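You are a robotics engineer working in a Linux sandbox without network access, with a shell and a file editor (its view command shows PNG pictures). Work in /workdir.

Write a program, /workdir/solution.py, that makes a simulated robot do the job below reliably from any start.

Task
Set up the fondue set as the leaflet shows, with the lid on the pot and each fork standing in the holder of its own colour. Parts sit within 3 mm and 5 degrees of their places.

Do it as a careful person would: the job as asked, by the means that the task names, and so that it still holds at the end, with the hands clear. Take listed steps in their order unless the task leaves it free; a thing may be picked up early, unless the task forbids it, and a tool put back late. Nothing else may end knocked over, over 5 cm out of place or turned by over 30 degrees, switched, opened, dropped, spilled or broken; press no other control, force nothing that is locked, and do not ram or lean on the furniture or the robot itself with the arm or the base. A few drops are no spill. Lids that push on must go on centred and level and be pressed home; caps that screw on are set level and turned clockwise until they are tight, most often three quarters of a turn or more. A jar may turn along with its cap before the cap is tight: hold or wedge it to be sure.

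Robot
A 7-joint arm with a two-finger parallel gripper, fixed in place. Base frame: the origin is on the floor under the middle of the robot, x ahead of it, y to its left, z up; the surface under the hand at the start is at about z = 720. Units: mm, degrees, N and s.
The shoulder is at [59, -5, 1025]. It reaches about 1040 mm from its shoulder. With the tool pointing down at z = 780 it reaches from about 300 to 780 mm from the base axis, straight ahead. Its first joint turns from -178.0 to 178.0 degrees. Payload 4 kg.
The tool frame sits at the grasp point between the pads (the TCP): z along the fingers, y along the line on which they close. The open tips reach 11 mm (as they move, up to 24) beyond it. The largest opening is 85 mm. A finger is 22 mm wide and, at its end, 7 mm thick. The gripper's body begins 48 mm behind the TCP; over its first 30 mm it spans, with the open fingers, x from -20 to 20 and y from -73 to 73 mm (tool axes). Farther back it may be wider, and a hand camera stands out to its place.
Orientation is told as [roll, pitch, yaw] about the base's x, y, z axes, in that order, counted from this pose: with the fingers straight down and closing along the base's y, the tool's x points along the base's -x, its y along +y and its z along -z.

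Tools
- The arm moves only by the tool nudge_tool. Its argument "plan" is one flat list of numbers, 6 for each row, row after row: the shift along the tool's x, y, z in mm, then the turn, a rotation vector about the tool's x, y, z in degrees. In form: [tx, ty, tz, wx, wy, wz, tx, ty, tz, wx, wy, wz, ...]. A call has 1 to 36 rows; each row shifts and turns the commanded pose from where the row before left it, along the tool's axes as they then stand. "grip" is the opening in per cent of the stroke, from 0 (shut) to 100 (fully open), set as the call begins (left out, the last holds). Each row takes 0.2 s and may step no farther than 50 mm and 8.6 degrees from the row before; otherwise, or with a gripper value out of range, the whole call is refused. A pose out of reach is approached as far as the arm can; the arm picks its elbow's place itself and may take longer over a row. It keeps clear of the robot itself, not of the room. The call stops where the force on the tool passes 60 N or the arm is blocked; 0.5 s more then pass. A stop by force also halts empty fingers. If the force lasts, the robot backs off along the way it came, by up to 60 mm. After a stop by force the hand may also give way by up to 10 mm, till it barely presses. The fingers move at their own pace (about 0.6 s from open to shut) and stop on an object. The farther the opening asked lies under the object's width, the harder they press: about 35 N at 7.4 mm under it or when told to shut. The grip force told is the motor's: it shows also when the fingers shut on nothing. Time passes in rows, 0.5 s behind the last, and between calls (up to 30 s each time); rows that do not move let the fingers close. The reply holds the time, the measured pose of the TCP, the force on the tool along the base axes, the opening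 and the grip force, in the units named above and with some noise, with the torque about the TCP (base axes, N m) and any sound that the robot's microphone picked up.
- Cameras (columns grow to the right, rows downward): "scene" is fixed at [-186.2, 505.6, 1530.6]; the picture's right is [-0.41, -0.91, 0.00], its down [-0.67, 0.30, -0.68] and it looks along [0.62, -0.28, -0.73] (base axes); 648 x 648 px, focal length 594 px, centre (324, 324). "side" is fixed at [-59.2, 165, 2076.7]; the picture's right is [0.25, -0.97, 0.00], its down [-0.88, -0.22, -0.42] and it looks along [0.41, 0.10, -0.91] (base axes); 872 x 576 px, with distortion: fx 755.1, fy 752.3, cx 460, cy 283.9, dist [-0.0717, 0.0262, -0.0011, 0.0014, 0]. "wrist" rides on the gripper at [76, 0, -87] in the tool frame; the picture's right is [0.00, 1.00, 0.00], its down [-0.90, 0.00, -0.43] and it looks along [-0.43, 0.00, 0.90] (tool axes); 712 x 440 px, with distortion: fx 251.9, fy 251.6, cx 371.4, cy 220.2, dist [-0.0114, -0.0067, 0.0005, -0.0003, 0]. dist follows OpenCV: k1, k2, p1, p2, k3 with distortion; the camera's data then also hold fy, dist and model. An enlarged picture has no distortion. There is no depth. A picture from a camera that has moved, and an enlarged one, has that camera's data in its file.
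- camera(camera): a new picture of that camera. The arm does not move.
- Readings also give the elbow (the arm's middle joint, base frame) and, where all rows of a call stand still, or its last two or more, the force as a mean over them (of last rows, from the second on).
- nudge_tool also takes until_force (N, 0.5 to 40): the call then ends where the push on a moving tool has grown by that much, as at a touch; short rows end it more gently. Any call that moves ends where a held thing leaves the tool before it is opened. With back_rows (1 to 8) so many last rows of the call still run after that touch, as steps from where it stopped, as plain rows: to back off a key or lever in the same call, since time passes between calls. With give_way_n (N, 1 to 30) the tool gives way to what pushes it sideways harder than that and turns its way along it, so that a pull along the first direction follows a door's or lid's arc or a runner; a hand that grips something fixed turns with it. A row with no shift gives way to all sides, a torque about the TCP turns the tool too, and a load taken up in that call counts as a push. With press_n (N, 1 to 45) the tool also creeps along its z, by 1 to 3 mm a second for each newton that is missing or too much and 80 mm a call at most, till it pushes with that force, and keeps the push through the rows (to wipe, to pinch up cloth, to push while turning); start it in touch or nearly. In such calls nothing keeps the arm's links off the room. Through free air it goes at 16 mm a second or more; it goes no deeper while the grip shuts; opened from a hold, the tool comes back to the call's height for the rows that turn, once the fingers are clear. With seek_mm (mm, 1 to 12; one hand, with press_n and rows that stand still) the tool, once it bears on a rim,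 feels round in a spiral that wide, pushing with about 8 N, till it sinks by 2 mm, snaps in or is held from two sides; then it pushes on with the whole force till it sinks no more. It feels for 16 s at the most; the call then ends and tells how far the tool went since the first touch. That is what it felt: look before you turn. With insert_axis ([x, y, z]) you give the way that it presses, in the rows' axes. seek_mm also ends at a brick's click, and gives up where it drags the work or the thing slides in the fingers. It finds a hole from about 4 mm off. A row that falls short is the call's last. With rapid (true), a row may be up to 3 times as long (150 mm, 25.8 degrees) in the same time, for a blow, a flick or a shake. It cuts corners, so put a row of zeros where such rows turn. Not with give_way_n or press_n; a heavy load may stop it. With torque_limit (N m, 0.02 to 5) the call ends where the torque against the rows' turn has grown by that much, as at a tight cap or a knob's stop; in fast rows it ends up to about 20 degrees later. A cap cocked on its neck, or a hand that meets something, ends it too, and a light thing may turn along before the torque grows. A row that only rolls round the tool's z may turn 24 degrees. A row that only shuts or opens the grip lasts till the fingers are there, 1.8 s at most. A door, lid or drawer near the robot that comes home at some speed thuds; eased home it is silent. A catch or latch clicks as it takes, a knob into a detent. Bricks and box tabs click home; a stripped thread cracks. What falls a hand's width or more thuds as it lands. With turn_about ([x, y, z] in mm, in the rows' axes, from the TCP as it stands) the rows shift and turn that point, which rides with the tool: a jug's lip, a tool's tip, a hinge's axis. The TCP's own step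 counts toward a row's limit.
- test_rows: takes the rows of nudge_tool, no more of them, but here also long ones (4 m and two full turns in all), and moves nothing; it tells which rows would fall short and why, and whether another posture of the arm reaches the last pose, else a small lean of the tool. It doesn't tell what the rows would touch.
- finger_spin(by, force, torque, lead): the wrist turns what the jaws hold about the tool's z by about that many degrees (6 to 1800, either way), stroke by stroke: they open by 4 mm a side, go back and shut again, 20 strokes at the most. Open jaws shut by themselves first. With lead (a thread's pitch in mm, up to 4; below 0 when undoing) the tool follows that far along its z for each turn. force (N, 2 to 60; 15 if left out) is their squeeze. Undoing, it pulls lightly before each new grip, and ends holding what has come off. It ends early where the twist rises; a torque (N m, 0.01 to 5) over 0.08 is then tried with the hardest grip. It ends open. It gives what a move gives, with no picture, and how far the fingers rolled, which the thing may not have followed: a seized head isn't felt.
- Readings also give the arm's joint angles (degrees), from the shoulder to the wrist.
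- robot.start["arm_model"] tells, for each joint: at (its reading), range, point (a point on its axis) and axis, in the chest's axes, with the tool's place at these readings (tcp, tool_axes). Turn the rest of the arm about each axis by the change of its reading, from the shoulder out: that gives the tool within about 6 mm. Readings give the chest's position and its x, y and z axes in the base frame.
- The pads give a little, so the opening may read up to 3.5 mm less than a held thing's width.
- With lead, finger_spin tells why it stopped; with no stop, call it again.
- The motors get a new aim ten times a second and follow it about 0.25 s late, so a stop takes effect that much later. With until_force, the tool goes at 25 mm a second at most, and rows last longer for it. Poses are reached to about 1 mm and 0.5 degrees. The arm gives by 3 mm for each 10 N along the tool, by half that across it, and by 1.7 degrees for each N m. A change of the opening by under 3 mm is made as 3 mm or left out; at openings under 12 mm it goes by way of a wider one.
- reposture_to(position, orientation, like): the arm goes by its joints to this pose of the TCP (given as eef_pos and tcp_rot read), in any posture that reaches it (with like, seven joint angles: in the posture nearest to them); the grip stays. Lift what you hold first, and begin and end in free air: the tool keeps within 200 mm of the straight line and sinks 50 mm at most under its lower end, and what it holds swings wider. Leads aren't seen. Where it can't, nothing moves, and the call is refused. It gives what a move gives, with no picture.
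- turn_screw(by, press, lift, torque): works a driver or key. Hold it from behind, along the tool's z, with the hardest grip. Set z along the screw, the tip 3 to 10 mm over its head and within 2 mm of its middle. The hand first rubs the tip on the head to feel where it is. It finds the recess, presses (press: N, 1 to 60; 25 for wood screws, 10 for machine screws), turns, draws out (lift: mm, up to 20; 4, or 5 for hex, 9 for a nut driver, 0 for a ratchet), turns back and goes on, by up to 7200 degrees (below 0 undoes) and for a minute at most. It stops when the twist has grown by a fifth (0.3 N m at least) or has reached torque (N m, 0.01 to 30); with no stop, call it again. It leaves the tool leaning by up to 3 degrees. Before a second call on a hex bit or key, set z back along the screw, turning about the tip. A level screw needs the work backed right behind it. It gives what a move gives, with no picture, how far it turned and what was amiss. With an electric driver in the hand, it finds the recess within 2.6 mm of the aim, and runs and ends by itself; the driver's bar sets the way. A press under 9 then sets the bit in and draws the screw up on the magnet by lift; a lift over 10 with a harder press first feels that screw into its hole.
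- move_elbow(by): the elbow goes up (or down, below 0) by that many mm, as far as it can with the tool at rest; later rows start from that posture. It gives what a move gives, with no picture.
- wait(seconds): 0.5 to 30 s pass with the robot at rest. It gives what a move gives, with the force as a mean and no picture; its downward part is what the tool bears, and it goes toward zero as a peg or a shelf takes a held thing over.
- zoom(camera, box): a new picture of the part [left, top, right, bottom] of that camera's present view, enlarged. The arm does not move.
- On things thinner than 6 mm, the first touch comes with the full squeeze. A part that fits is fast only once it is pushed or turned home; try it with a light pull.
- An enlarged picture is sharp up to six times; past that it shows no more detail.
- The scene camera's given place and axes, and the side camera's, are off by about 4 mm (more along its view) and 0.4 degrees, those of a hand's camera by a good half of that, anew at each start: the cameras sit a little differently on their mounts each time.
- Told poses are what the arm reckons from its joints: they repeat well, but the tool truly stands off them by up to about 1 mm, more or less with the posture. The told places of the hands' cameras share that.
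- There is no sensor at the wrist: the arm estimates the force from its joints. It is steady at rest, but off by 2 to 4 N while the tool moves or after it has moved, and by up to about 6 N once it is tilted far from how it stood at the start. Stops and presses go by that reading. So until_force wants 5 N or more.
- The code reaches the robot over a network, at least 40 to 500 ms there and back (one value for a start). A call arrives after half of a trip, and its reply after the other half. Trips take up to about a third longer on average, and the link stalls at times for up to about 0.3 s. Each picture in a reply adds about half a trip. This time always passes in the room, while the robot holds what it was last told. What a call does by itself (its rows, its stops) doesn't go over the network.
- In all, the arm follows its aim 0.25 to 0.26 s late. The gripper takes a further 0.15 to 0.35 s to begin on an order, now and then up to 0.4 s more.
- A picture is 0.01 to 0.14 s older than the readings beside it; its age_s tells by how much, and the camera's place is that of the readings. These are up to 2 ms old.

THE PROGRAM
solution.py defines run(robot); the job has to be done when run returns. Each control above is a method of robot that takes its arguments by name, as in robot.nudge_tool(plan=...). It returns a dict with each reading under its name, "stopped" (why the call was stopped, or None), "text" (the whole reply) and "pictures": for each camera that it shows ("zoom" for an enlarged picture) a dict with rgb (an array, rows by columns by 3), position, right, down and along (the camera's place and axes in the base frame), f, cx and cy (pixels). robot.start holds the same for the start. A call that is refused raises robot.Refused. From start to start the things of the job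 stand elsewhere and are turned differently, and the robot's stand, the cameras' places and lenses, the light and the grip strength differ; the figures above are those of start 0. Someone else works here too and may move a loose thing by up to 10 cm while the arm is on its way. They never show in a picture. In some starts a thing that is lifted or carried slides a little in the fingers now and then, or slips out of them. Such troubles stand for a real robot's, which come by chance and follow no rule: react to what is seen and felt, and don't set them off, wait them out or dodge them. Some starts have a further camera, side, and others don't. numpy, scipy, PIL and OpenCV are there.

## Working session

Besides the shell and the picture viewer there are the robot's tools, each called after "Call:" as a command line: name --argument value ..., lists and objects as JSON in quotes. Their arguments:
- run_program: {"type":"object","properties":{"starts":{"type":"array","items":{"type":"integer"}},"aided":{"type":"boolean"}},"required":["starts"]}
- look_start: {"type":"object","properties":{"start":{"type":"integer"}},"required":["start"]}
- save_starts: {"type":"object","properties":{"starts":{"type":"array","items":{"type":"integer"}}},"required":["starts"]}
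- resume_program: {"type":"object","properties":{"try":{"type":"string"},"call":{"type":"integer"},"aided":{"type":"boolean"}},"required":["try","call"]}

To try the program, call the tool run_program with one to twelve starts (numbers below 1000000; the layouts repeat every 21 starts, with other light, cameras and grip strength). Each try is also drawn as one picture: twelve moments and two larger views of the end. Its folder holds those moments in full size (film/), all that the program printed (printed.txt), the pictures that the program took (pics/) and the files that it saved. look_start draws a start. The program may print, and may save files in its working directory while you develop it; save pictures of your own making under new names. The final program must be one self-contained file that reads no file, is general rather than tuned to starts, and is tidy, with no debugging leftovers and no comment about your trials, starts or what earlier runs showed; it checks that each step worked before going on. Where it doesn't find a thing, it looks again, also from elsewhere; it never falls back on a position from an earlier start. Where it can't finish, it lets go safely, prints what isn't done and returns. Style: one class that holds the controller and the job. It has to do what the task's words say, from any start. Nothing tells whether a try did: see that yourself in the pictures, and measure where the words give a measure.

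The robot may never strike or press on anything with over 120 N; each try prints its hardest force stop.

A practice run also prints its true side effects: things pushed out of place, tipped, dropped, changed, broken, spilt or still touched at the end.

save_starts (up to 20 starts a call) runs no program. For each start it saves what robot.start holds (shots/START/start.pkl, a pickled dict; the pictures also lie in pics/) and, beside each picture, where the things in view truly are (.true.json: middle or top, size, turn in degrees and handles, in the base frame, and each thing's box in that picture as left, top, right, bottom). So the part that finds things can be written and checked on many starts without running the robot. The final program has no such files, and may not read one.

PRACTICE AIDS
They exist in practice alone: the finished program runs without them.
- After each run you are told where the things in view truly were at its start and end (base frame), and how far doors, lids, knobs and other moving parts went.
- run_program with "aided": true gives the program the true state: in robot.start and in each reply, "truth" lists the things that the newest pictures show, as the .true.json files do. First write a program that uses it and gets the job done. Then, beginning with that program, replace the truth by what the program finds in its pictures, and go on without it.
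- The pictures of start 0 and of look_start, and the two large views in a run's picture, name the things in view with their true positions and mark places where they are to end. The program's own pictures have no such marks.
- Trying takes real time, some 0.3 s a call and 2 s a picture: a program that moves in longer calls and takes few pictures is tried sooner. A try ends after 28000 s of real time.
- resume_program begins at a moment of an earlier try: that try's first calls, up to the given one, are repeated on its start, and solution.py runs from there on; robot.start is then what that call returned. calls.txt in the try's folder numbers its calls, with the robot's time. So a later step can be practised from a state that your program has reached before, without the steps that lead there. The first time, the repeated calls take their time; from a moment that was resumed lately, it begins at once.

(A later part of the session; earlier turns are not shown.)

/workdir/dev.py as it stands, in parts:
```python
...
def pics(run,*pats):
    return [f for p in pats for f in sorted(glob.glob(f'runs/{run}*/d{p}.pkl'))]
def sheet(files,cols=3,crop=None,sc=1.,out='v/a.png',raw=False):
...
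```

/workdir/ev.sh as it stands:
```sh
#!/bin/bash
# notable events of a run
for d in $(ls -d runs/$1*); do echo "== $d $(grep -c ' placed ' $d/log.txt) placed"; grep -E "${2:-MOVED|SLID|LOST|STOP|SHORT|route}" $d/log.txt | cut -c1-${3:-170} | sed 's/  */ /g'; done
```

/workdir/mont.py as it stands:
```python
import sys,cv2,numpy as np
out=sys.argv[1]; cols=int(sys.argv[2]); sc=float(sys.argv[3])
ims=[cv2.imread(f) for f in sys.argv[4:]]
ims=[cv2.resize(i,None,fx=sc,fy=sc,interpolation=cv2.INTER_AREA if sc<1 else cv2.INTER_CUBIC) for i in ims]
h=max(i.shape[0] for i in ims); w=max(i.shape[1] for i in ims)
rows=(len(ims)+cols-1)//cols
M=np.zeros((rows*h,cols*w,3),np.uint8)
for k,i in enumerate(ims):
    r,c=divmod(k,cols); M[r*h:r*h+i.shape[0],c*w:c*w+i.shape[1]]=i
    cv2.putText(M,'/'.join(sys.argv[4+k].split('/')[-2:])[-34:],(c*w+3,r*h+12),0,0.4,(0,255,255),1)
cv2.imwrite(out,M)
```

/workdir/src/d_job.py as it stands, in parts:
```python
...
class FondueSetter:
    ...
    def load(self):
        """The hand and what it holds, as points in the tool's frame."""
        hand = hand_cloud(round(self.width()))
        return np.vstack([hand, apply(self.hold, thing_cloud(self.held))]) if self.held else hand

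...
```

Call:
run_program --starts '[1,2,3,4,5,7,8,9]' --aided true

```text
start 1: the program ran to its end; ended at 547 s after 319 calls; force stops 0; side effects: none; picture: runs/013_start1/film.png
truly, at the start (base frame, mm): fondue stand base middle [514.0, 351.0, 749.0], turned -45.0 degrees; burner cup middle [295.0, 300.0, 734.0], turned 89.0 degrees; fuel tin middle [331.0, 211.0, 738.0], turned -9.0 degrees; flame collar middle [473.0, 141.0, 728.0], turned -23.0 degrees; bowed leg middle [498.0, 661.0, 781.0], turned 43.0 degrees; bowed leg middle [533.0, 622.0, 781.0], turned 43.0 degrees; bowed leg middle [569.0, 584.0, 781.0], turned 43.0 degrees; pot ring middle [378.0, 519.0, 725.0], turned -23.0 degrees; fondue pot middle [696.0, 199.0, 751.0], turned -48.0 degrees; pot lid middle [601.0, 59.0, 740.0], turned -53.0 degrees; red fondue fork middle [246.0, 436.0, 808.0], turned -49.0 degrees; yellow fondue fork middle [185.0, 439.0, 808.0], turned -49.0 degrees; green fondue fork middle [275.0, 404.0, 808.0], turned -49.0 degrees; blue fondue fork middle [213.0, 407.0, 808.0], turned -49.0 degrees; white fondue fork middle [242.0, 375.0, 808.0], turned -49.0 degrees; orange fondue fork middle [218.0, 468.0, 808.0], turned -49.0 degrees
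truly, at the end (base frame, mm): fondue stand base middle [514.0, 351.0, 749.0], turned -45.0 degrees; burner cup middle [514.0, 352.0, 743.0], turned 148.0 degrees; fuel tin middle [515.0, 352.0, 751.0], turned 6.0 degrees; flame collar middle [515.0, 353.0, 765.0], turned -15.0 degrees; bowed leg middle [464.0, 301.0, 778.0], turned -135.0 degrees; bowed leg middle [496.0, 420.0, 778.0], turned 105.0 degrees; bowed leg middle [583.0, 333.0, 778.0], turned -15.0 degrees; pot ring middle [508.0, 345.0, 819.0], turned -45.0 degrees; fondue pot middle [514.0, 352.0, 849.0], turned 44.0 degrees; pot lid middle [514.0, 352.0, 894.0], turned -9.0 degrees; red fondue fork middle [245.0, 436.0, 808.0], turned -49.0 degrees; yellow fondue fork middle [184.0, 439.0, 808.0], turned -49.0 degrees; green fondue fork middle [274.0, 403.0, 808.0], turned -49.0 degrees; blue fondue fork middle [505.0, 249.0, 811.0], turned 90.0 degrees; white fondue fork middle [547.0, 253.0, 812.0], turned -120.0 degrees; orange fondue fork middle [359.0, 450.0, 729.0], turned -118.0 degrees
Stopped: the orange fork is lost

start 2: the program ran to its end; ended at 606 s after 367 calls; force stops 0; side effects: none; picture: runs/013_start2/film.png
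truly, at the start (base frame, mm): fondue stand base middle [534.0, 248.0, 749.0], turned -43.0 degrees; burner cup middle [357.0, 165.0, 734.0], turned -132.0 degrees; fuel tin middle [420.0, 117.0, 738.0], turned -38.0 degrees; flame collar middle [450.0, 40.0, 728.0], turned -139.0 degrees; bowed leg middle [491.0, 570.0, 781.0], turned 43.0 degrees; bowed leg middle [527.0, 532.0, 781.0], turned 43.0 degrees; bowed leg middle [563.0, 494.0, 781.0], turned 43.0 degrees; pot ring middle [397.0, 458.0, 725.0], turned -47.0 degrees; fondue pot middle [798.0, 126.0, 751.0], turned -37.0 degrees; pot lid middle [686.0, -20.0, 740.0], turned -64.0 degrees; red fondue fork middle [288.0, 337.0, 808.0], turned -43.0 degrees; yellow fondue fork middle [227.0, 334.0, 808.0], turned -43.0 degrees; green fondue fork middle [319.0, 308.0, 808.0], turned -43.0 degrees; blue fondue fork middle [258.0, 305.0, 808.0], turned -43.0 degrees; white fondue fork middle [289.0, 276.0, 808.0], turned -43.0 degrees; orange fondue fork middle [256.0, 366.0, 808.0], turned -43.0 degrees
truly, at the end (base frame, mm): fondue stand base middle [534.0, 248.0, 749.0], turned -43.0 degrees; burner cup middle [534.0, 248.0, 743.0], turned -86.0 degrees; fuel tin middle [534.0, 248.0, 751.0], turned -98.0 degrees; flame collar middle [534.0, 248.0, 765.0], turned -73.0 degrees; bowed leg middle [485.0, 196.0, 778.0], turned -133.0 degrees; bowed leg middle [513.0, 316.0, 778.0], turned 107.0 degrees; bowed leg middle [603.0, 231.0, 778.0], turned -13.0 degrees; pot ring middle [528.0, 242.0, 819.0], turned -43.0 degrees; fondue pot middle [535.0, 248.0, 849.0], turned 47.0 degrees; pot lid middle [534.0, 249.0, 894.0], turned -32.0 degrees; red fondue fork middle [462.0, 317.0, 812.0], turned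 -13.0 degrees; yellow fondue fork middle [435.0, 280.0, 812.0], turned -14.0 degrees; green fondue fork middle [432.0, 239.0, 811.0], turned 1.0 degrees; blue fondue fork middle [532.0, 146.0, 811.0], turned -87.0 degrees; white fondue fork middle [573.0, 157.0, 812.0], turned -74.0 degrees; orange fondue fork middle [611.0, 181.0, 812.0], turned -133.0 degrees

start 3: the program ran to its end; ended at 615 s after 383 calls; force stops 0; side effects: none; picture: runs/013_start3/film.png
truly, at the start (base frame, mm): fondue stand base middle [479.0, 316.0, 749.0], turned -45.0 degrees; burner cup middle [277.0, 271.0, 734.0], turned 41.0 degrees; fuel tin middle [347.0, 201.0, 738.0], turned -62.0 degrees; flame collar middle [423.0, 109.0, 728.0], turned -172.0 degrees; bowed leg middle [475.0, 590.0, 781.0], turned 39.0 degrees; bowed leg middle [507.0, 550.0, 781.0], turned 39.0 degrees; bowed leg middle [540.0, 509.0, 781.0], turned 39.0 degrees; pot ring middle [342.0, 484.0, 725.0], turned -23.0 degrees; fondue pot middle [746.0, 219.0, 751.0], turned 172.0 degrees; pot lid middle [609.0, 45.0, 740.0], turned 94.0 degrees; red fondue fork middle [245.0, 398.0, 808.0], turned -54.0 degrees; yellow fondue fork middle [184.0, 407.0, 808.0], turned -54.0 degrees; green fondue fork middle [270.0, 364.0, 808.0], turned -54.0 degrees; blue fondue fork middle [210.0, 372.0, 808.0], turned -54.0 degrees; white fondue fork middle [235.0, 338.0, 808.0], turned -54.0 degrees; orange fondue fork middle [219.0, 433.0, 808.0], turned -54.0 degrees
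truly, at the end (base frame, mm): fondue stand base middle [479.0, 316.0, 749.0], turned -45.0 degrees; burner cup middle [478.0, 316.0, 743.0], turned 162.0 degrees; fuel tin middle [478.0, 315.0, 751.0], turned -63.0 degrees; flame collar middle [478.0, 315.0, 765.0], turned -165.0 degrees; bowed leg middle [428.0, 266.0, 778.0], turned -135.0 degrees; bowed leg middle [460.0, 385.0, 778.0], turned 105.0 degrees; bowed leg middle [548.0, 297.0, 778.0], turned -15.0 degrees; pot ring middle [473.0, 310.0, 819.0], turned -45.0 degrees; fondue pot middle [479.0, 316.0, 849.0], turned -135.0 degrees; pot lid middle [480.0, 316.0, 894.0], turned 124.0 degrees; red fondue fork middle [405.0, 384.0, 811.0], turned -33.0 degrees; yellow fondue fork middle [381.0, 350.0, 812.0], turned -150.0 degrees; green fondue fork middle [378.0, 307.0, 811.0], turned 0.0 degrees; blue fondue fork middle [473.0, 213.0, 811.0], turned -102.0 degrees; white fondue fork middle [514.0, 221.0, 811.0], turned -75.0 degrees; orange fondue fork middle [549.0, 243.0, 812.0], turned -151.0 degrees

start 4: the program ran to its end; ended at 703 s after 370 calls; force stops 0; side effects: none; picture: runs/013_start4/film.png
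truly, at the start (base frame, mm): fondue stand base middle [534.0, 342.0, 749.0], turned -46.0 degrees; burner cup middle [310.0, 299.0, 734.0], turned -54.0 degrees; fuel tin middle [396.0, 210.0, 738.0], turned -13.0 degrees; flame collar middle [474.0, 166.0, 728.0], turned -42.0 degrees; bowed leg middle [501.0, 658.0, 781.0], turned 42.0 degrees; bowed leg middle [536.0, 619.0, 781.0], turned 42.0 degrees; bowed leg middle [571.0, 581.0, 781.0], turned 42.0 degrees; pot ring middle [378.0, 519.0, 725.0], turned -23.0 degrees; fondue pot middle [773.0, 173.0, 751.0], turned -143.0 degrees; pot lid middle [590.0, 56.0, 740.0], turned -14.0 degrees; red fondue fork middle [256.0, 462.0, 808.0], turned -44.0 degrees; yellow fondue fork middle [194.0, 461.0, 808.0], turned -44.0 degrees; green fondue fork middle [286.0, 432.0, 808.0], turned -44.0 degrees; blue fondue fork middle [225.0, 431.0, 808.0], turned -44.0 degrees; white fondue fork middle [256.0, 401.0, 808.0], turned -44.0 degrees; orange fondue fork middle [225.0, 492.0, 808.0], turned -44.0 degrees
truly, at the end (base frame, mm): fondue stand base middle [534.0, 342.0, 749.0], turned -46.0 degrees; burner cup middle [535.0, 343.0, 743.0], turned -56.0 degrees; fuel tin middle [535.0, 343.0, 751.0], turned -14.0 degrees; flame collar middle [535.0, 343.0, 765.0], turned -47.0 degrees; bowed leg middle [483.0, 293.0, 778.0], turned -136.0 degrees; bowed leg middle [518.0, 412.0, 778.0], turned 104.0 degrees; bowed leg middle [603.0, 322.0, 778.0], turned -16.0 degrees; pot ring middle [528.0, 336.0, 819.0], turned -46.0 degrees; fondue pot middle [535.0, 342.0, 849.0], turned -137.0 degrees; pot lid middle [534.0, 342.0, 894.0], turned 29.0 degrees; red fondue fork middle [465.0, 416.0, 811.0], turned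 -61.0 degrees; yellow fondue fork middle [438.0, 383.0, 811.0], turned 28.0 degrees; green fondue fork middle [436.0, 336.0, 812.0], turned 178.0 degrees; blue fondue fork middle [521.0, 238.0, 812.0], turned 89.0 degrees; white fondue fork middle [566.0, 246.0, 811.0], turned -122.0 degrees; orange fondue fork middle [606.0, 266.0, 811.0], turned -144.0 degrees

start 5: the program ran to its end; ended at 663 s after 374 calls; force stops 0; side effects: none; picture: runs/013_start5/film.png
truly, at the start (base frame, mm): fondue stand base middle [546.0, 202.0, 749.0], turned -45.0 degrees; burner cup middle [366.0, 140.0, 734.0], turned -49.0 degrees; fuel tin middle [406.0, 84.0, 738.0], turned 48.0 degrees; flame collar middle [470.0, 4.0, 728.0], turned -74.0 degrees; bowed leg middle [439.0, 551.0, 781.0], turned 55.0 degrees; bowed leg middle [482.0, 522.0, 781.0], turned 55.0 degrees; bowed leg middle [525.0, 493.0, 781.0], turned 55.0 degrees; pot ring middle [375.0, 387.0, 725.0], turned -20.0 degrees; fondue pot middle [761.0, 91.0, 751.0], turned -51.0 degrees; pot lid middle [640.0, -96.0, 740.0], turned 155.0 degrees; red fondue fork middle [260.0, 291.0, 808.0], turned -26.0 degrees; yellow fondue fork middle [202.0, 271.0, 808.0], turned -26.0 degrees; green fondue fork middle [298.0, 272.0, 808.0], turned -26.0 degrees; blue fondue fork middle [240.0, 252.0, 808.0], turned -26.0 degrees; white fondue fork middle [279.0, 233.0, 808.0], turned -26.0 degrees; orange fondue fork middle [221.0, 310.0, 808.0], turned -26.0 degrees
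truly, at the end (base frame, mm): fondue stand base middle [546.0, 202.0, 749.0], turned -45.0 degrees; burner cup middle [545.0, 202.0, 743.0], turned -108.0 degrees; fuel tin middle [546.0, 201.0, 751.0], turned 64.0 degrees; flame collar middle [546.0, 201.0, 765.0], turned -45.0 degrees; bowed leg middle [496.0, 152.0, 778.0], turned -135.0 degrees; bowed leg middle [527.0, 271.0, 778.0], turned 105.0 degrees; bowed leg middle [615.0, 185.0, 778.0], turned -15.0 degrees; pot ring middle [540.0, 196.0, 819.0], turned -45.0 degrees; fondue pot middle [547.0, 202.0, 849.0], turned 46.0 degrees; pot lid middle [546.0, 201.0, 894.0], turned -174.0 degrees; red fondue fork middle [472.0, 273.0, 812.0], turned -30.0 degrees; yellow fondue fork middle [451.0, 241.0, 811.0], turned -14.0 degrees; green fondue fork middle [444.0, 196.0, 811.0], turned -1.0 degrees; blue fondue fork middle [538.0, 100.0, 811.0], turned 90.0 degrees; white fondue fork middle [585.0, 105.0, 811.0], turned -120.0 degrees; orange fondue fork middle [619.0, 127.0, 811.0], turned 0.0 degrees

start 7: the program ran to its end; ended at 677 s after 367 calls; force stops 0; side effects: none; picture: runs/013_start7/film.png
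truly, at the start (base frame, mm): fondue stand base middle [479.0, 316.0, 749.0], turned -45.0 degrees; burner cup middle [289.0, 244.0, 734.0], turned -52.0 degrees; fuel tin middle [376.0, 135.0, 738.0], turned 142.0 degrees; flame collar middle [436.0, 83.0, 728.0], turned -126.0 degrees; bowed leg middle [454.0, 616.0, 781.0], turned 50.0 degrees; bowed leg middle [494.0, 583.0, 781.0], turned 50.0 degrees; bowed leg middle [534.0, 550.0, 781.0], turned 50.0 degrees; pot ring middle [344.0, 486.0, 725.0], turned -28.0 degrees; fondue pot middle [720.0, 216.0, 751.0], turned -64.0 degrees; pot lid middle [569.0, 119.0, 740.0], turned -46.0 degrees; red fondue fork middle [234.0, 403.0, 808.0], turned -52.0 degrees; yellow fondue fork middle [173.0, 410.0, 808.0], turned -52.0 degrees; green fondue fork middle [260.0, 369.0, 808.0], turned -52.0 degrees; blue fondue fork middle [199.0, 376.0, 808.0], turned -52.0 degrees; white fondue fork middle [225.0, 342.0, 808.0], turned -52.0 degrees; orange fondue fork middle [207.0, 437.0, 808.0], turned -52.0 degrees
truly, at the end (base frame, mm): fondue stand base middle [479.0, 316.0, 749.0], turned -45.0 degrees; burner cup middle [479.0, 316.0, 743.0], turned -52.0 degrees; fuel tin middle [479.0, 317.0, 751.0], turned 142.0 degrees; flame collar middle [480.0, 316.0, 765.0], turned -105.0 degrees; bowed leg middle [428.0, 266.0, 778.0], turned -135.0 degrees; bowed leg middle [460.0, 385.0, 778.0], turned 105.0 degrees; bowed leg middle [548.0, 298.0, 778.0], turned -15.0 degrees; pot ring middle [473.0, 310.0, 819.0], turned -45.0 degrees; fondue pot middle [478.0, 316.0, 849.0], turned 45.0 degrees; pot lid middle [479.0, 317.0, 894.0], turned -31.0 degrees; red fondue fork middle [405.0, 392.0, 812.0], turned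 -31.0 degrees; yellow fondue fork middle [386.0, 352.0, 812.0], turned 30.0 degrees; green fondue fork middle [373.0, 307.0, 812.0], turned -180.0 degrees; blue fondue fork middle [467.0, 213.0, 812.0], turned -90.0 degrees; white fondue fork middle [512.0, 219.0, 812.0], turned -120.0 degrees; orange fondue fork middle [553.0, 240.0, 811.0], turned -149.0 degrees

start 8: the program ran to its end; ended at 318 s after 165 calls; force stops 0; side effects: fo leg1 is still touched; picture: runs/013_start8/film.png
truly, at the start (base frame, mm): fondue stand base middle [514.0, 281.0, 749.0], turned -45.0 degrees; burner cup middle [309.0, 237.0, 734.0], turned -43.0 degrees; fuel tin middle [383.0, 158.0, 738.0], turned -165.0 degrees; flame collar middle [473.0, 68.0, 728.0], turned -71.0 degrees; bowed leg middle [472.0, 595.0, 781.0], turned 47.0 degrees; bowed leg middle [510.0, 559.0, 781.0], turned 47.0 degrees; bowed leg middle [548.0, 523.0, 781.0], turned 47.0 degrees; pot ring middle [378.0, 448.0, 725.0], turned -23.0 degrees; fondue pot middle [811.0, 166.0, 751.0], turned 124.0 degrees; pot lid middle [706.0, -20.0, 740.0], turned 172.0 degrees; red fondue fork middle [248.0, 355.0, 808.0], turned -28.0 degrees; yellow fondue fork middle [190.0, 336.0, 808.0], turned -28.0 degrees; green fondue fork middle [286.0, 335.0, 808.0], turned -28.0 degrees; blue fondue fork middle [228.0, 316.0, 808.0], turned -28.0 degrees; white fondue fork middle [265.0, 296.0, 808.0], turned -28.0 degrees; orange fondue fork middle [210.0, 375.0, 808.0], turned -28.0 degrees
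truly, at the end (base frame, mm): fondue stand base middle [514.0, 281.0, 749.0], turned -45.0 degrees; burner cup middle [514.0, 281.0, 743.0], turned 91.0 degrees; fuel tin middle [514.0, 280.0, 751.0], turned -180.0 degrees; flame collar middle [515.0, 280.0, 765.0], turned -45.0 degrees; bowed leg middle [473.0, 595.0, 781.0], turned 47.0 degrees; bowed leg middle [497.0, 345.0, 940.0], turned 105.0 degrees; bowed leg middle [584.0, 262.0, 778.0], turned -15.0 degrees; pot ring middle [378.0, 448.0, 725.0], turned -23.0 degrees; fondue pot middle [811.0, 166.0, 751.0], turned 124.0 degrees; pot lid middle [706.0, -20.0, 740.0], turned 172.0 degrees; red fondue fork middle [248.0, 355.0, 808.0], turned -28.0 degrees; yellow fondue fork middle [190.0, 336.0, 808.0], turned -28.0 degrees; green fondue fork middle [286.0, 335.0, 808.0], turned -28.0 degrees; blue fondue fork middle [228.0, 316.0, 808.0], turned -28.0 degrees; white fondue fork middle [265.0, 296.0, 808.0], turned -28.0 degrees; orange fondue fork middle [210.0, 375.0, 808.0], turned -28.0 degrees
Stopped: the second leg did not go home

start 9: the program ran to its end; ended at 805 s after 444 calls; force stops 0; side effects: none; picture: runs/013_start9/film.png
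truly, at the start (base frame, mm): fondue stand base middle [488.0, 374.0, 749.0], turned -45.0 degrees; burner cup middle [243.0, 278.0, 734.0], turned 26.0 degrees; fuel tin middle [356.0, 252.0, 738.0], turned -80.0 degrees; flame collar middle [414.0, 197.0, 728.0], turned -61.0 degrees; bowed leg middle [374.0, 683.0, 781.0], turned 50.0 degrees; bowed leg middle [415.0, 650.0, 781.0], turned 50.0 degrees; bowed leg middle [455.0, 617.0, 781.0], turned 50.0 degrees; pot ring middle [305.0, 530.0, 725.0], turned -20.0 degrees; fondue pot middle [771.0, 196.0, 751.0], turned -122.0 degrees; pot lid middle [553.0, 125.0, 740.0], turned -47.0 degrees; red fondue fork middle [218.0, 444.0, 808.0], turned -45.0 degrees; yellow fondue fork middle [157.0, 444.0, 808.0], turned -45.0 degrees; green fondue fork middle [248.0, 414.0, 808.0], turned -45.0 degrees; blue fondue fork middle [187.0, 413.0, 808.0], turned -45.0 degrees; white fondue fork middle [217.0, 383.0, 808.0], turned -45.0 degrees; orange fondue fork middle [188.0, 475.0, 808.0], turned -45.0 degrees
truly, at the end (base frame, mm): fondue stand base middle [488.0, 374.0, 749.0], turned -45.0 degrees; burner cup middle [488.0, 375.0, 743.0], turned -4.0 degrees; fuel tin middle [488.0, 374.0, 751.0], turned -49.0 degrees; flame collar middle [487.0, 373.0, 765.0], turned -39.0 degrees; bowed leg middle [436.0, 323.0, 778.0], turned -135.0 degrees; bowed leg middle [470.0, 445.0, 778.0], turned 105.0 degrees; bowed leg middle [558.0, 355.0, 778.0], turned -15.0 degrees; pot ring middle [329.0, 564.0, 725.0], turned -31.0 degrees; fondue pot middle [334.0, 571.0, 755.0], turned -135.0 degrees; pot lid middle [334.0, 571.0, 800.0], turned -4.0 degrees; red fondue fork middle [417.0, 444.0, 812.0], turned -76.0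 degrees; yellow fondue fork middle [391.0, 413.0, 812.0], turned -14.0 degrees; green fondue fork middle [384.0, 368.0, 811.0], turned -134.0 degrees; blue fondue fork middle [482.0, 274.0, 812.0], turned -150.0 degrees; white fondue fork middle [526.0, 278.0, 811.0], turned -90.0 degrees; orange fondue fork middle [559.0, 300.0, 812.0], turned -105.0 degrees
```

```bash
cd /workdir; ./ev.sh 013 "" 150; cat > t9.py <<'E'
import pickle,glob,numpy as np
S=[e for f in glob.glob('runs/013*/settles.pkl') for e in pickle.load(open(f,'rb'))]
for k in range(3):
    a=np.array([[np.linalg.norm(e[k][:3]),np.linalg.norm(e[k][3:])] for e in S if len(e)>k]); print(k,len(a),np.percentile(a,[25,50,75,95],axis=0).T.round(2))
E
python3 t9.py
```

```text
== runs/013_start1 11 placed
 202.5 hold SLID [-4.63 0.15 1.85 0.19 -5.74 0.65] foot [-12.29 0.31 5.43] support 0.4 0.5 9.9
 215.8 STOP stopped in row 6: the force on the tool changed by a [583.6, 332.3, 830.5] [1.3, -0.4, -1.2] 9.9
 219.2 hold SLID [-0.55 -0.76 2.5 -1.31 14.26 -0.93] foot [18.32 0.37 -6.7 ] support 0.62 0.78 9.9
 305.0 hold SLID [ 2.5 0.03 -0.08 -0.1 -2.86 -0.06] foot [-0.86 0.08 2.43] support 0.6 0.74 9.9
 543.1 STOP stopped in row 14: the held thing left the tool; the [391.0, 420.5, 1092.0] [0.7, -0.4, -0.1] 0.0
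 543.1 LOST orange fork held
 543.1 STOPPED the orange fork is lost
== runs/013_start2 15 placed
 161.3 hold SLID [ 1.44 0.9 -2.5 0.12 1.37 0.06] foot [ 1.98 0.85 -2.52] support 0.67 0.71 53.1
 199.3 hold SLID [-2.57 -0.03 2.97 -0.08 1.44 -0.22] foot [-0.55 -0.03 2.27] support 0.7 0.74 9.9
 379.4 hold SLID [ 0.43 0.03 -3.15 -0.58 0.22 -0. ] foot [ 0.6 0.49 -3.16] support 0.38 0.74 29.1
== runs/013_start3 15 placed
 94.0 hold SLID [ 0.18 -1.24 -1.47 -0.1 0.44 -0.01] foot [ 0.42 -1.18 -1.47] support 0.57 0.62 54.0
 280.2 hold SLID [ 0.34 0.23 2.87 0.23 -2.05 -0.81] foot [-2.55 -0.46 3.81] support 0.6 0.73 9.9
 613.2 MOVED yellow fondue fork [384.0, 353.0, 812.0] -> [381.0, 350.0, 812.0] tilt 2 tcp [406.9, 388.1, 938.5]
== runs/013_start4 15 placed
 314.6 hold SLID [ 2.43 0.04 -1.22 0.87 -3.25 0.73] foot [-1.39 -0.33 1.66] support 0.69 0.73 9.9
== runs/013_start5 15 placed
 97.1 hold SLID [ 1. -0.15 -2.21 -0.39 -0.45 -0.01] foot [ 0.76 0.06 -2.21] support 0.54 0.59 53.5
 109.3 STOP stopped in row 7: the force on the tool changed by a [547.6, 201.5, 759.7] [0.9, 2.3, 0.3] 53.5
== runs/013_start7 15 placed
 92.8 hold SLID [ 0.34 -0.55 -1.5 -0.34 -0. 0. ] foot [ 0.34 -0.37 -1.5 ] support 0.58 0.63 53.6
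 105.9 STOP stopped in row 7: the force on the tool changed by a [479.0, 315.9, 760.2] [-1.4, -0.2, -0.1] 53.6
== runs/013_start8 4 placed
 100.9 hold SLID [ 0.46 -0.66 -1.77 -0.15 0.4 0.03] foot [ 0.68 -0.58 -1.77] support 0.55 0.61 53.6
 118.2 STOP stopped in row 7: the force on the tool changed by a [513.4, 281.2, 760.2] [-2.1, -0.6, 2.0] 53.6
 273.4 hold SLID [-1.73 0.09 1.28 0.06 -2.48 -0.19] foot [-5.27 -0.09 2.37] support 0.6 0.64 9.9
 283.3 STOP stopped in row 6: the force on the tool changed by a [494.8, 349.9, 830.0] [-1.4, 0.3, 1.6] 9.9
 297.3 STOP stopped in row 6: the force on the tool changed by a [494.2, 349.6, 830.0] [-2.2, 0.0, 0.1] 9.9
 311.3 STOP stopped in row 6: the force on the tool changed by a [495.4, 350.2, 830.1] [-0.7, -0.3, 0.0] 9.9
 313.1 STOPPED the second leg did not go home
== runs/013_start9 14 placed
 93.6 hold SLID [ 0.26 -0.09 -1.42 -0.14 0.11 0. ] foot [ 0.32 -0.01 -1.42] support 0.59 0.64 54.0
 341.8 hold SLID [ 0.15 1.22 0.48 4.23 0.95 -0.63] foot [ 1.23 -0.87 4.65] support 0.3 0.39 14.8
 343.9 STOP stopped in row 3: the held thing left the tool; the [250.8, 549.0, 839.2] [0.5, -1.6, 0.5] 0.0
 343.9 LOST ring held
 348.8 MOVED pot ring [304.0, 531.0, 736.0] -> [304.0, 542.0, 725.0] tilt 0 tcp [203.9, 476.8, 1044.7]
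 373.3 hold SLID [ 0.76 -1.6 1.18 -4.13 0.54 0.52] foot [1.53 0.35 5.28] support 0.23 0.37 14.8
 375.3 STOP stopped in row 3: the held thing left the tool; the [360.0, 528.3, 831.1] [0.7, 0.1, -0.3] 0.0
 375.3 LOST ring held
 380.7 MOVED pot ring [305.0, 541.0, 736.0] -> [312.0, 545.0, 725.0] tilt 0 tcp [202.9, 487.8, 1044.4]
 406.2 hold SLID [ 0.62 -1.23 1.18 -3.96 0.62 0.35] foot [1.27 0.69 5.13] support 0.22 0.36 14.4
 408.4 STOP stopped in row 3: the held thing left the tool; the [367.3, 529.2, 839.4] [0.9, 0.6, 0.5] 0.0
 408.4 LOST ring held
 413.7 MOVED pot ring [313.0, 545.0, 736.0] -> [320.0, 556.0, 725.0] tilt 0 tcp [210.2, 493.0, 1044.7]
 439.7 hold SLID [-0.11 -1.4 1.4 -3.91 0.73 0.48] foot [0.71 0.47 5.28] support 0.24 0.37 14.4
 441.9 STOP stopped in row 3: the held thing left the tool; the [372.9, 532.2, 841.3] [1.8, -0.9, -0.8] 0.0
 441.9 LOST ring held
 447.2 MOVED pot ring [322.0, 556.0, 736.0] -> [329.0, 564.0, 725.0] tilt 0 tcp [219.7, 504.4, 1045.0]
 521.9 STOP stopped in row 6: the held thing left the tool; the [553.2, 126.3, 905.6] [-0.4, -1.3, 0.5] 0.0
 521.9 LOST lid held
0 322 [[0.55 0.85 1.44 2.86]
 [0.22 0.33 0.44 0.92]]
1 285 [[0.47 0.67 0.88 1.21]
 [0.21 0.29 0.38 0.52]]
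2 247 [[0.45 0.66 0.89 1.19]
 [0.22 0.31 0.41 0.56]]
```

```bash
cd /workdir && cat >> t9.py <<'E'
a=np.array([np.r_[e[1],e[2]] for e in S if len(e)>2])
print([np.corrcoef(a[:,i],a[:,6+i])[0,1].round(2) for i in range(6)], a.std(0).round(2), a.mean(0).round(2))
for r in a[:6]: print(r.round(1))
E
python3 t9.py | tail -7; f(){ grep -E '^ *[0-9]+\.[0-9] ' runs/013_start$1/log.txt | awk -v a=$2 -v b=$3 '$1>=a && $1<=b' | cut -c1-150 | sed 's/  */ /g'; echo; }; f 1 196 231; f 1 528 544; f 2 375 392; f 9 322 344; f 9 510 522; f 8 266 284
```

```text
[np.float64(-0.07), np.float64(-0.39), np.float64(0.13), np.float64(-0.35), np.float64(-0.38), np.float64(-0.43)] [0.58 0.46 0.64 0.2  0.2  0.19 0.44 0.43 0.57 0.2  0.21 0.2 ] [-0.09 -0.02  0.17 -0.   -0.01  0.02 -0.03  0.02 -0.02  0.   -0.01 -0.02]
[-1.1 -0.2 -0.4 -0.2 -0.  -0.2  0.6  0.1  0.7  0.5 -0.1 -0.2]
[-0.5 -0.3  0.8  0.2  0.2 -0.2  0.   0.3 -0.6 -0.2 -0.   0.3]
[-0.1  0.8  0.6 -0.1  0.   0.1  0.2 -0.2  0.4 -0.1  0.   0.1]
[-0.7  0.1 -0.   0.4  0.1 -0.4  0.6  0.5 -0.2 -0.1  0.   0.1]
[-0.1 -0.1  0.2  0.2 -0.4 -0.1 -0.4 -0.1 -0.1 -0.   0.1 -0.1]
[ 0.3 -0.7 -0.4 -0.  -0.   0.  -0.1  0.2 -0.1 -0.  -0.   0. ]
 200.3 gripped 9.9 [ 0.38 0.37 0.39 0.08 0.1 -0. ] [0.3, 0.8, -1.6]
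 202.5 hold SLID [-4.63 0.15 1.85 0.19 -5.74 0.65] foot [-12.29 0.31 5.43] support 0.4 0.5 9.9
 202.5 TRUE-mine [ -7.1 -6. -20.5] tilt 5/1.0
 207.4 hold firm [0.01 1.19 0.1 1.41 0.06 0.8 ] foot [ 0.11 -0.41 0.05] support 0.53 0.55 9.9
 207.4 TRUE-mine [ -9.5 3.9 -20.6] tilt 5/1.0
 209.2 fit base [-0.22 -0.32 -0.01 -0.01 -0.02 0.14] support 0.78
 215.8 STOP stopped in row 6: the force on the tool changed by a [583.6, 332.3, 830.5] [1.3, -0.4, -1.2] 9.9
 215.8 lowered [ 3.67 1.71 17.33 0.17 -0.27 -0.32] [1.3, -0.4, -1.2] [-0.01, 0.04, 0.06] 109.8
 219.2 hold SLID [-0.55 -0.76 2.5 -1.31 14.26 -0.93] foot [18.32 0.37 -6.7 ] support 0.62 0.78 9.9
 219.2 TRUE-mine [-0.9 0.6 0.9] tilt 14/14.4
 220.9 fit base [-0.58 0.11 -0. -0.01 -0.02 -0.02] support 0.8
 226.4 lowered [ 1.76 0.18 -0.8 -0.03 -0.33 0.21] [2.8, -0.2, 3.4] [-0.26, -0.03, 0.05] 86.7
 230.3 fit first leg [ 0.04 -0.02 -0.21 0.01 2.83 -0.54] support 0.8
 230.3 placed first leg [ 1.8 0.15 -1.02 -0.02 2.49 -0.33] TRUE-mine [-1.7 1.2 1.5] tilt 2/2.5
 230.3 grasp second leg rating -3.86 18.81 twist 171.12 lean 16.09

 536.6 gripped 12.9 [ 0.32 0.11 -0.28 -0.11 0.13 -0.18] [0.6, 0.0, 1.0]
 538.8 hold firm [ 0.08 0.01 0.22 -0.19 0.01 0. ] foot [0.09 0.52 0.22] support 0.68 0.7 12.9
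 538.8 TRUE-mine [-0.3 0.3 0.1] tilt 5/5.0
 543.1 STOP stopped in row 14: the held thing left the tool; the [391.0, 420.5, 1092.0] [0.7, -0.4, -0.1] 0.0
 543.1 LOST orange fork held
 543.1 STOPPED the orange fork is lost

 378.1 gripped 29.1 [ 0.61 -0.28 -0.27 0.28 0.01 -0.14] [-0.1, -1.1, 0.1]
 379.4 hold SLID [ 0.43 0.03 -3.15 -0.58 0.22 -0. ] foot [ 0.6 0.49 -3.16] support 0.38 0.74 29.1
 379.4 TRUE-mine [-1.8 1.5 -0.5] tilt 0/0.2
 385.6 hold firm [ 0.1 -0. -0.15 0.03 -0.09 -0. ] foot [ 0.04 -0.03 -0.15] support 0.7 0.7 29.1
 385.6 TRUE-mine [-1. 0.6 0.2] tilt 0/0.3
 386.9 fit base [-0.54 -0.01 -0.64 -0.01 0.05 -0.1 ] support 0.75

 328.5 fit ring [ 0.34 0.44 1.37 -0.03 0.09 0.16] support 0.69
 328.5 TRUE-mine [-11.7 -10.1 0.2] tilt 0/0.3
 340.2 gripped 14.0 [ 0.1 0.21 -0.3 -0.38 0.13 0.04] [0.5, -1.3, 0.2]
 341.8 hold SLID [ 0.15 1.22 0.48 4.23 0.95 -0.63] foot [ 1.23 -0.87 4.65] support 0.3 0.39 14.8
 341.8 TRUE-mine [-12.3 -11.5 -3.6] tilt 9/4.2
 343.9 STOP stopped in row 3: the held thing left the tool; the [250.8, 549.0, 839.2] [0.5, -1.6, 0.5] 0.0
 343.9 LOST ring held

 516.9 gripped 29.6 [ 0.08 -0.03 -0.61 -0.04 0.04 0.04] [0.6, -0.1, 1.1]
 518.4 hold firm [ 0.35 -0.25 -0.25 -0.01 -0.06 -0. ] foot [ 0.3 -0.24 -0.25] support 0.77 0.78 29.6
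 518.4 TRUE-mine [-0.6 -0.3 -0.1] tilt 0/0.1
 521.9 STOP stopped in row 6: the held thing left the tool; the [553.2, 126.3, 905.6] [-0.4, -1.3, 0.5] 0.0
 521.9 LOST lid held

 273.4 hold SLID [-1.73 0.09 1.28 0.06 -2.48 -0.19] foot [-5.27 -0.09 2.37] support 0.6 0.64 9.9
 273.4 TRUE-mine [ 1.1 -3.7 1.7] tilt 1/2.6
 275.6 fit base [ 0.11 -0. -0.25 0. 0.03 -0.26] support 0.71
 283.3 STOP stopped in row 6: the force on the tool changed by a [494.8, 349.9, 830.0] [-1.4, 0.3, 1.6] 9.9
 283.3 lowered [-0.04 0.23 15.52 0.25 0.11 -0.16] [-1.4, 0.3, 1.6] [-0.16, -0.27, -0.07] -100.1
```

```bash
cd /workdir && python3 -c "
from dev import *
sheet(pics('013_start8','*held_second_leg')[:2]+pics('013_start1','*held_first_leg')[:3],5,(216,496))"; python3 mont.py v/b.png 1 0.6 $(ls runs/013_start1/film/* | tail -1); ls runs/013_start1/film/; f(){ grep -E '^ *[0-9]+\.[0-9] ' runs/013_start$1/log.txt | awk -v a=$2 -v b=$3 '$1>=a && $1<=b' | cut -c1-150 | sed 's/  */ /g'; echo; }; f 8 250 274
```

```text
00_0s.png
01_36s.png
02_73s.png
03_91s.png
04_118s.png
05_150s.png
06_189s.png
07_237s.png
08_305s.png
09_359s.png
10_448s.png
11_547s.png
 252.6 fit second leg [ 0.52 -0.92 -0.5 -0.28 0.24 0.7 ] support 0.71
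 252.6 TRUE-mine [-0.5 -0. 1.1] tilt 4/4.4
 260.2 gripped 9.9 [-0.12 0.01 -0.47 -0.05 0.08 0.24] [-2.1, 0.2, -0.3]
 261.9 hold firm [-0.05 -0.38 0.06 -0.27 0.48 0.38] foot [ 0.62 0.18 -0.16] support 0.64 0.67 9.9
 261.9 TRUE-mine [0.5 0.4 0.5] tilt 4/4.9
 273.4 hold SLID [-1.73 0.09 1.28 0.06 -2.48 -0.19] foot [-5.27 -0.09 2.37] support 0.6 0.64 9.9
 273.4 TRUE-mine [ 1.1 -3.7 1.7] tilt 1/2.6
```

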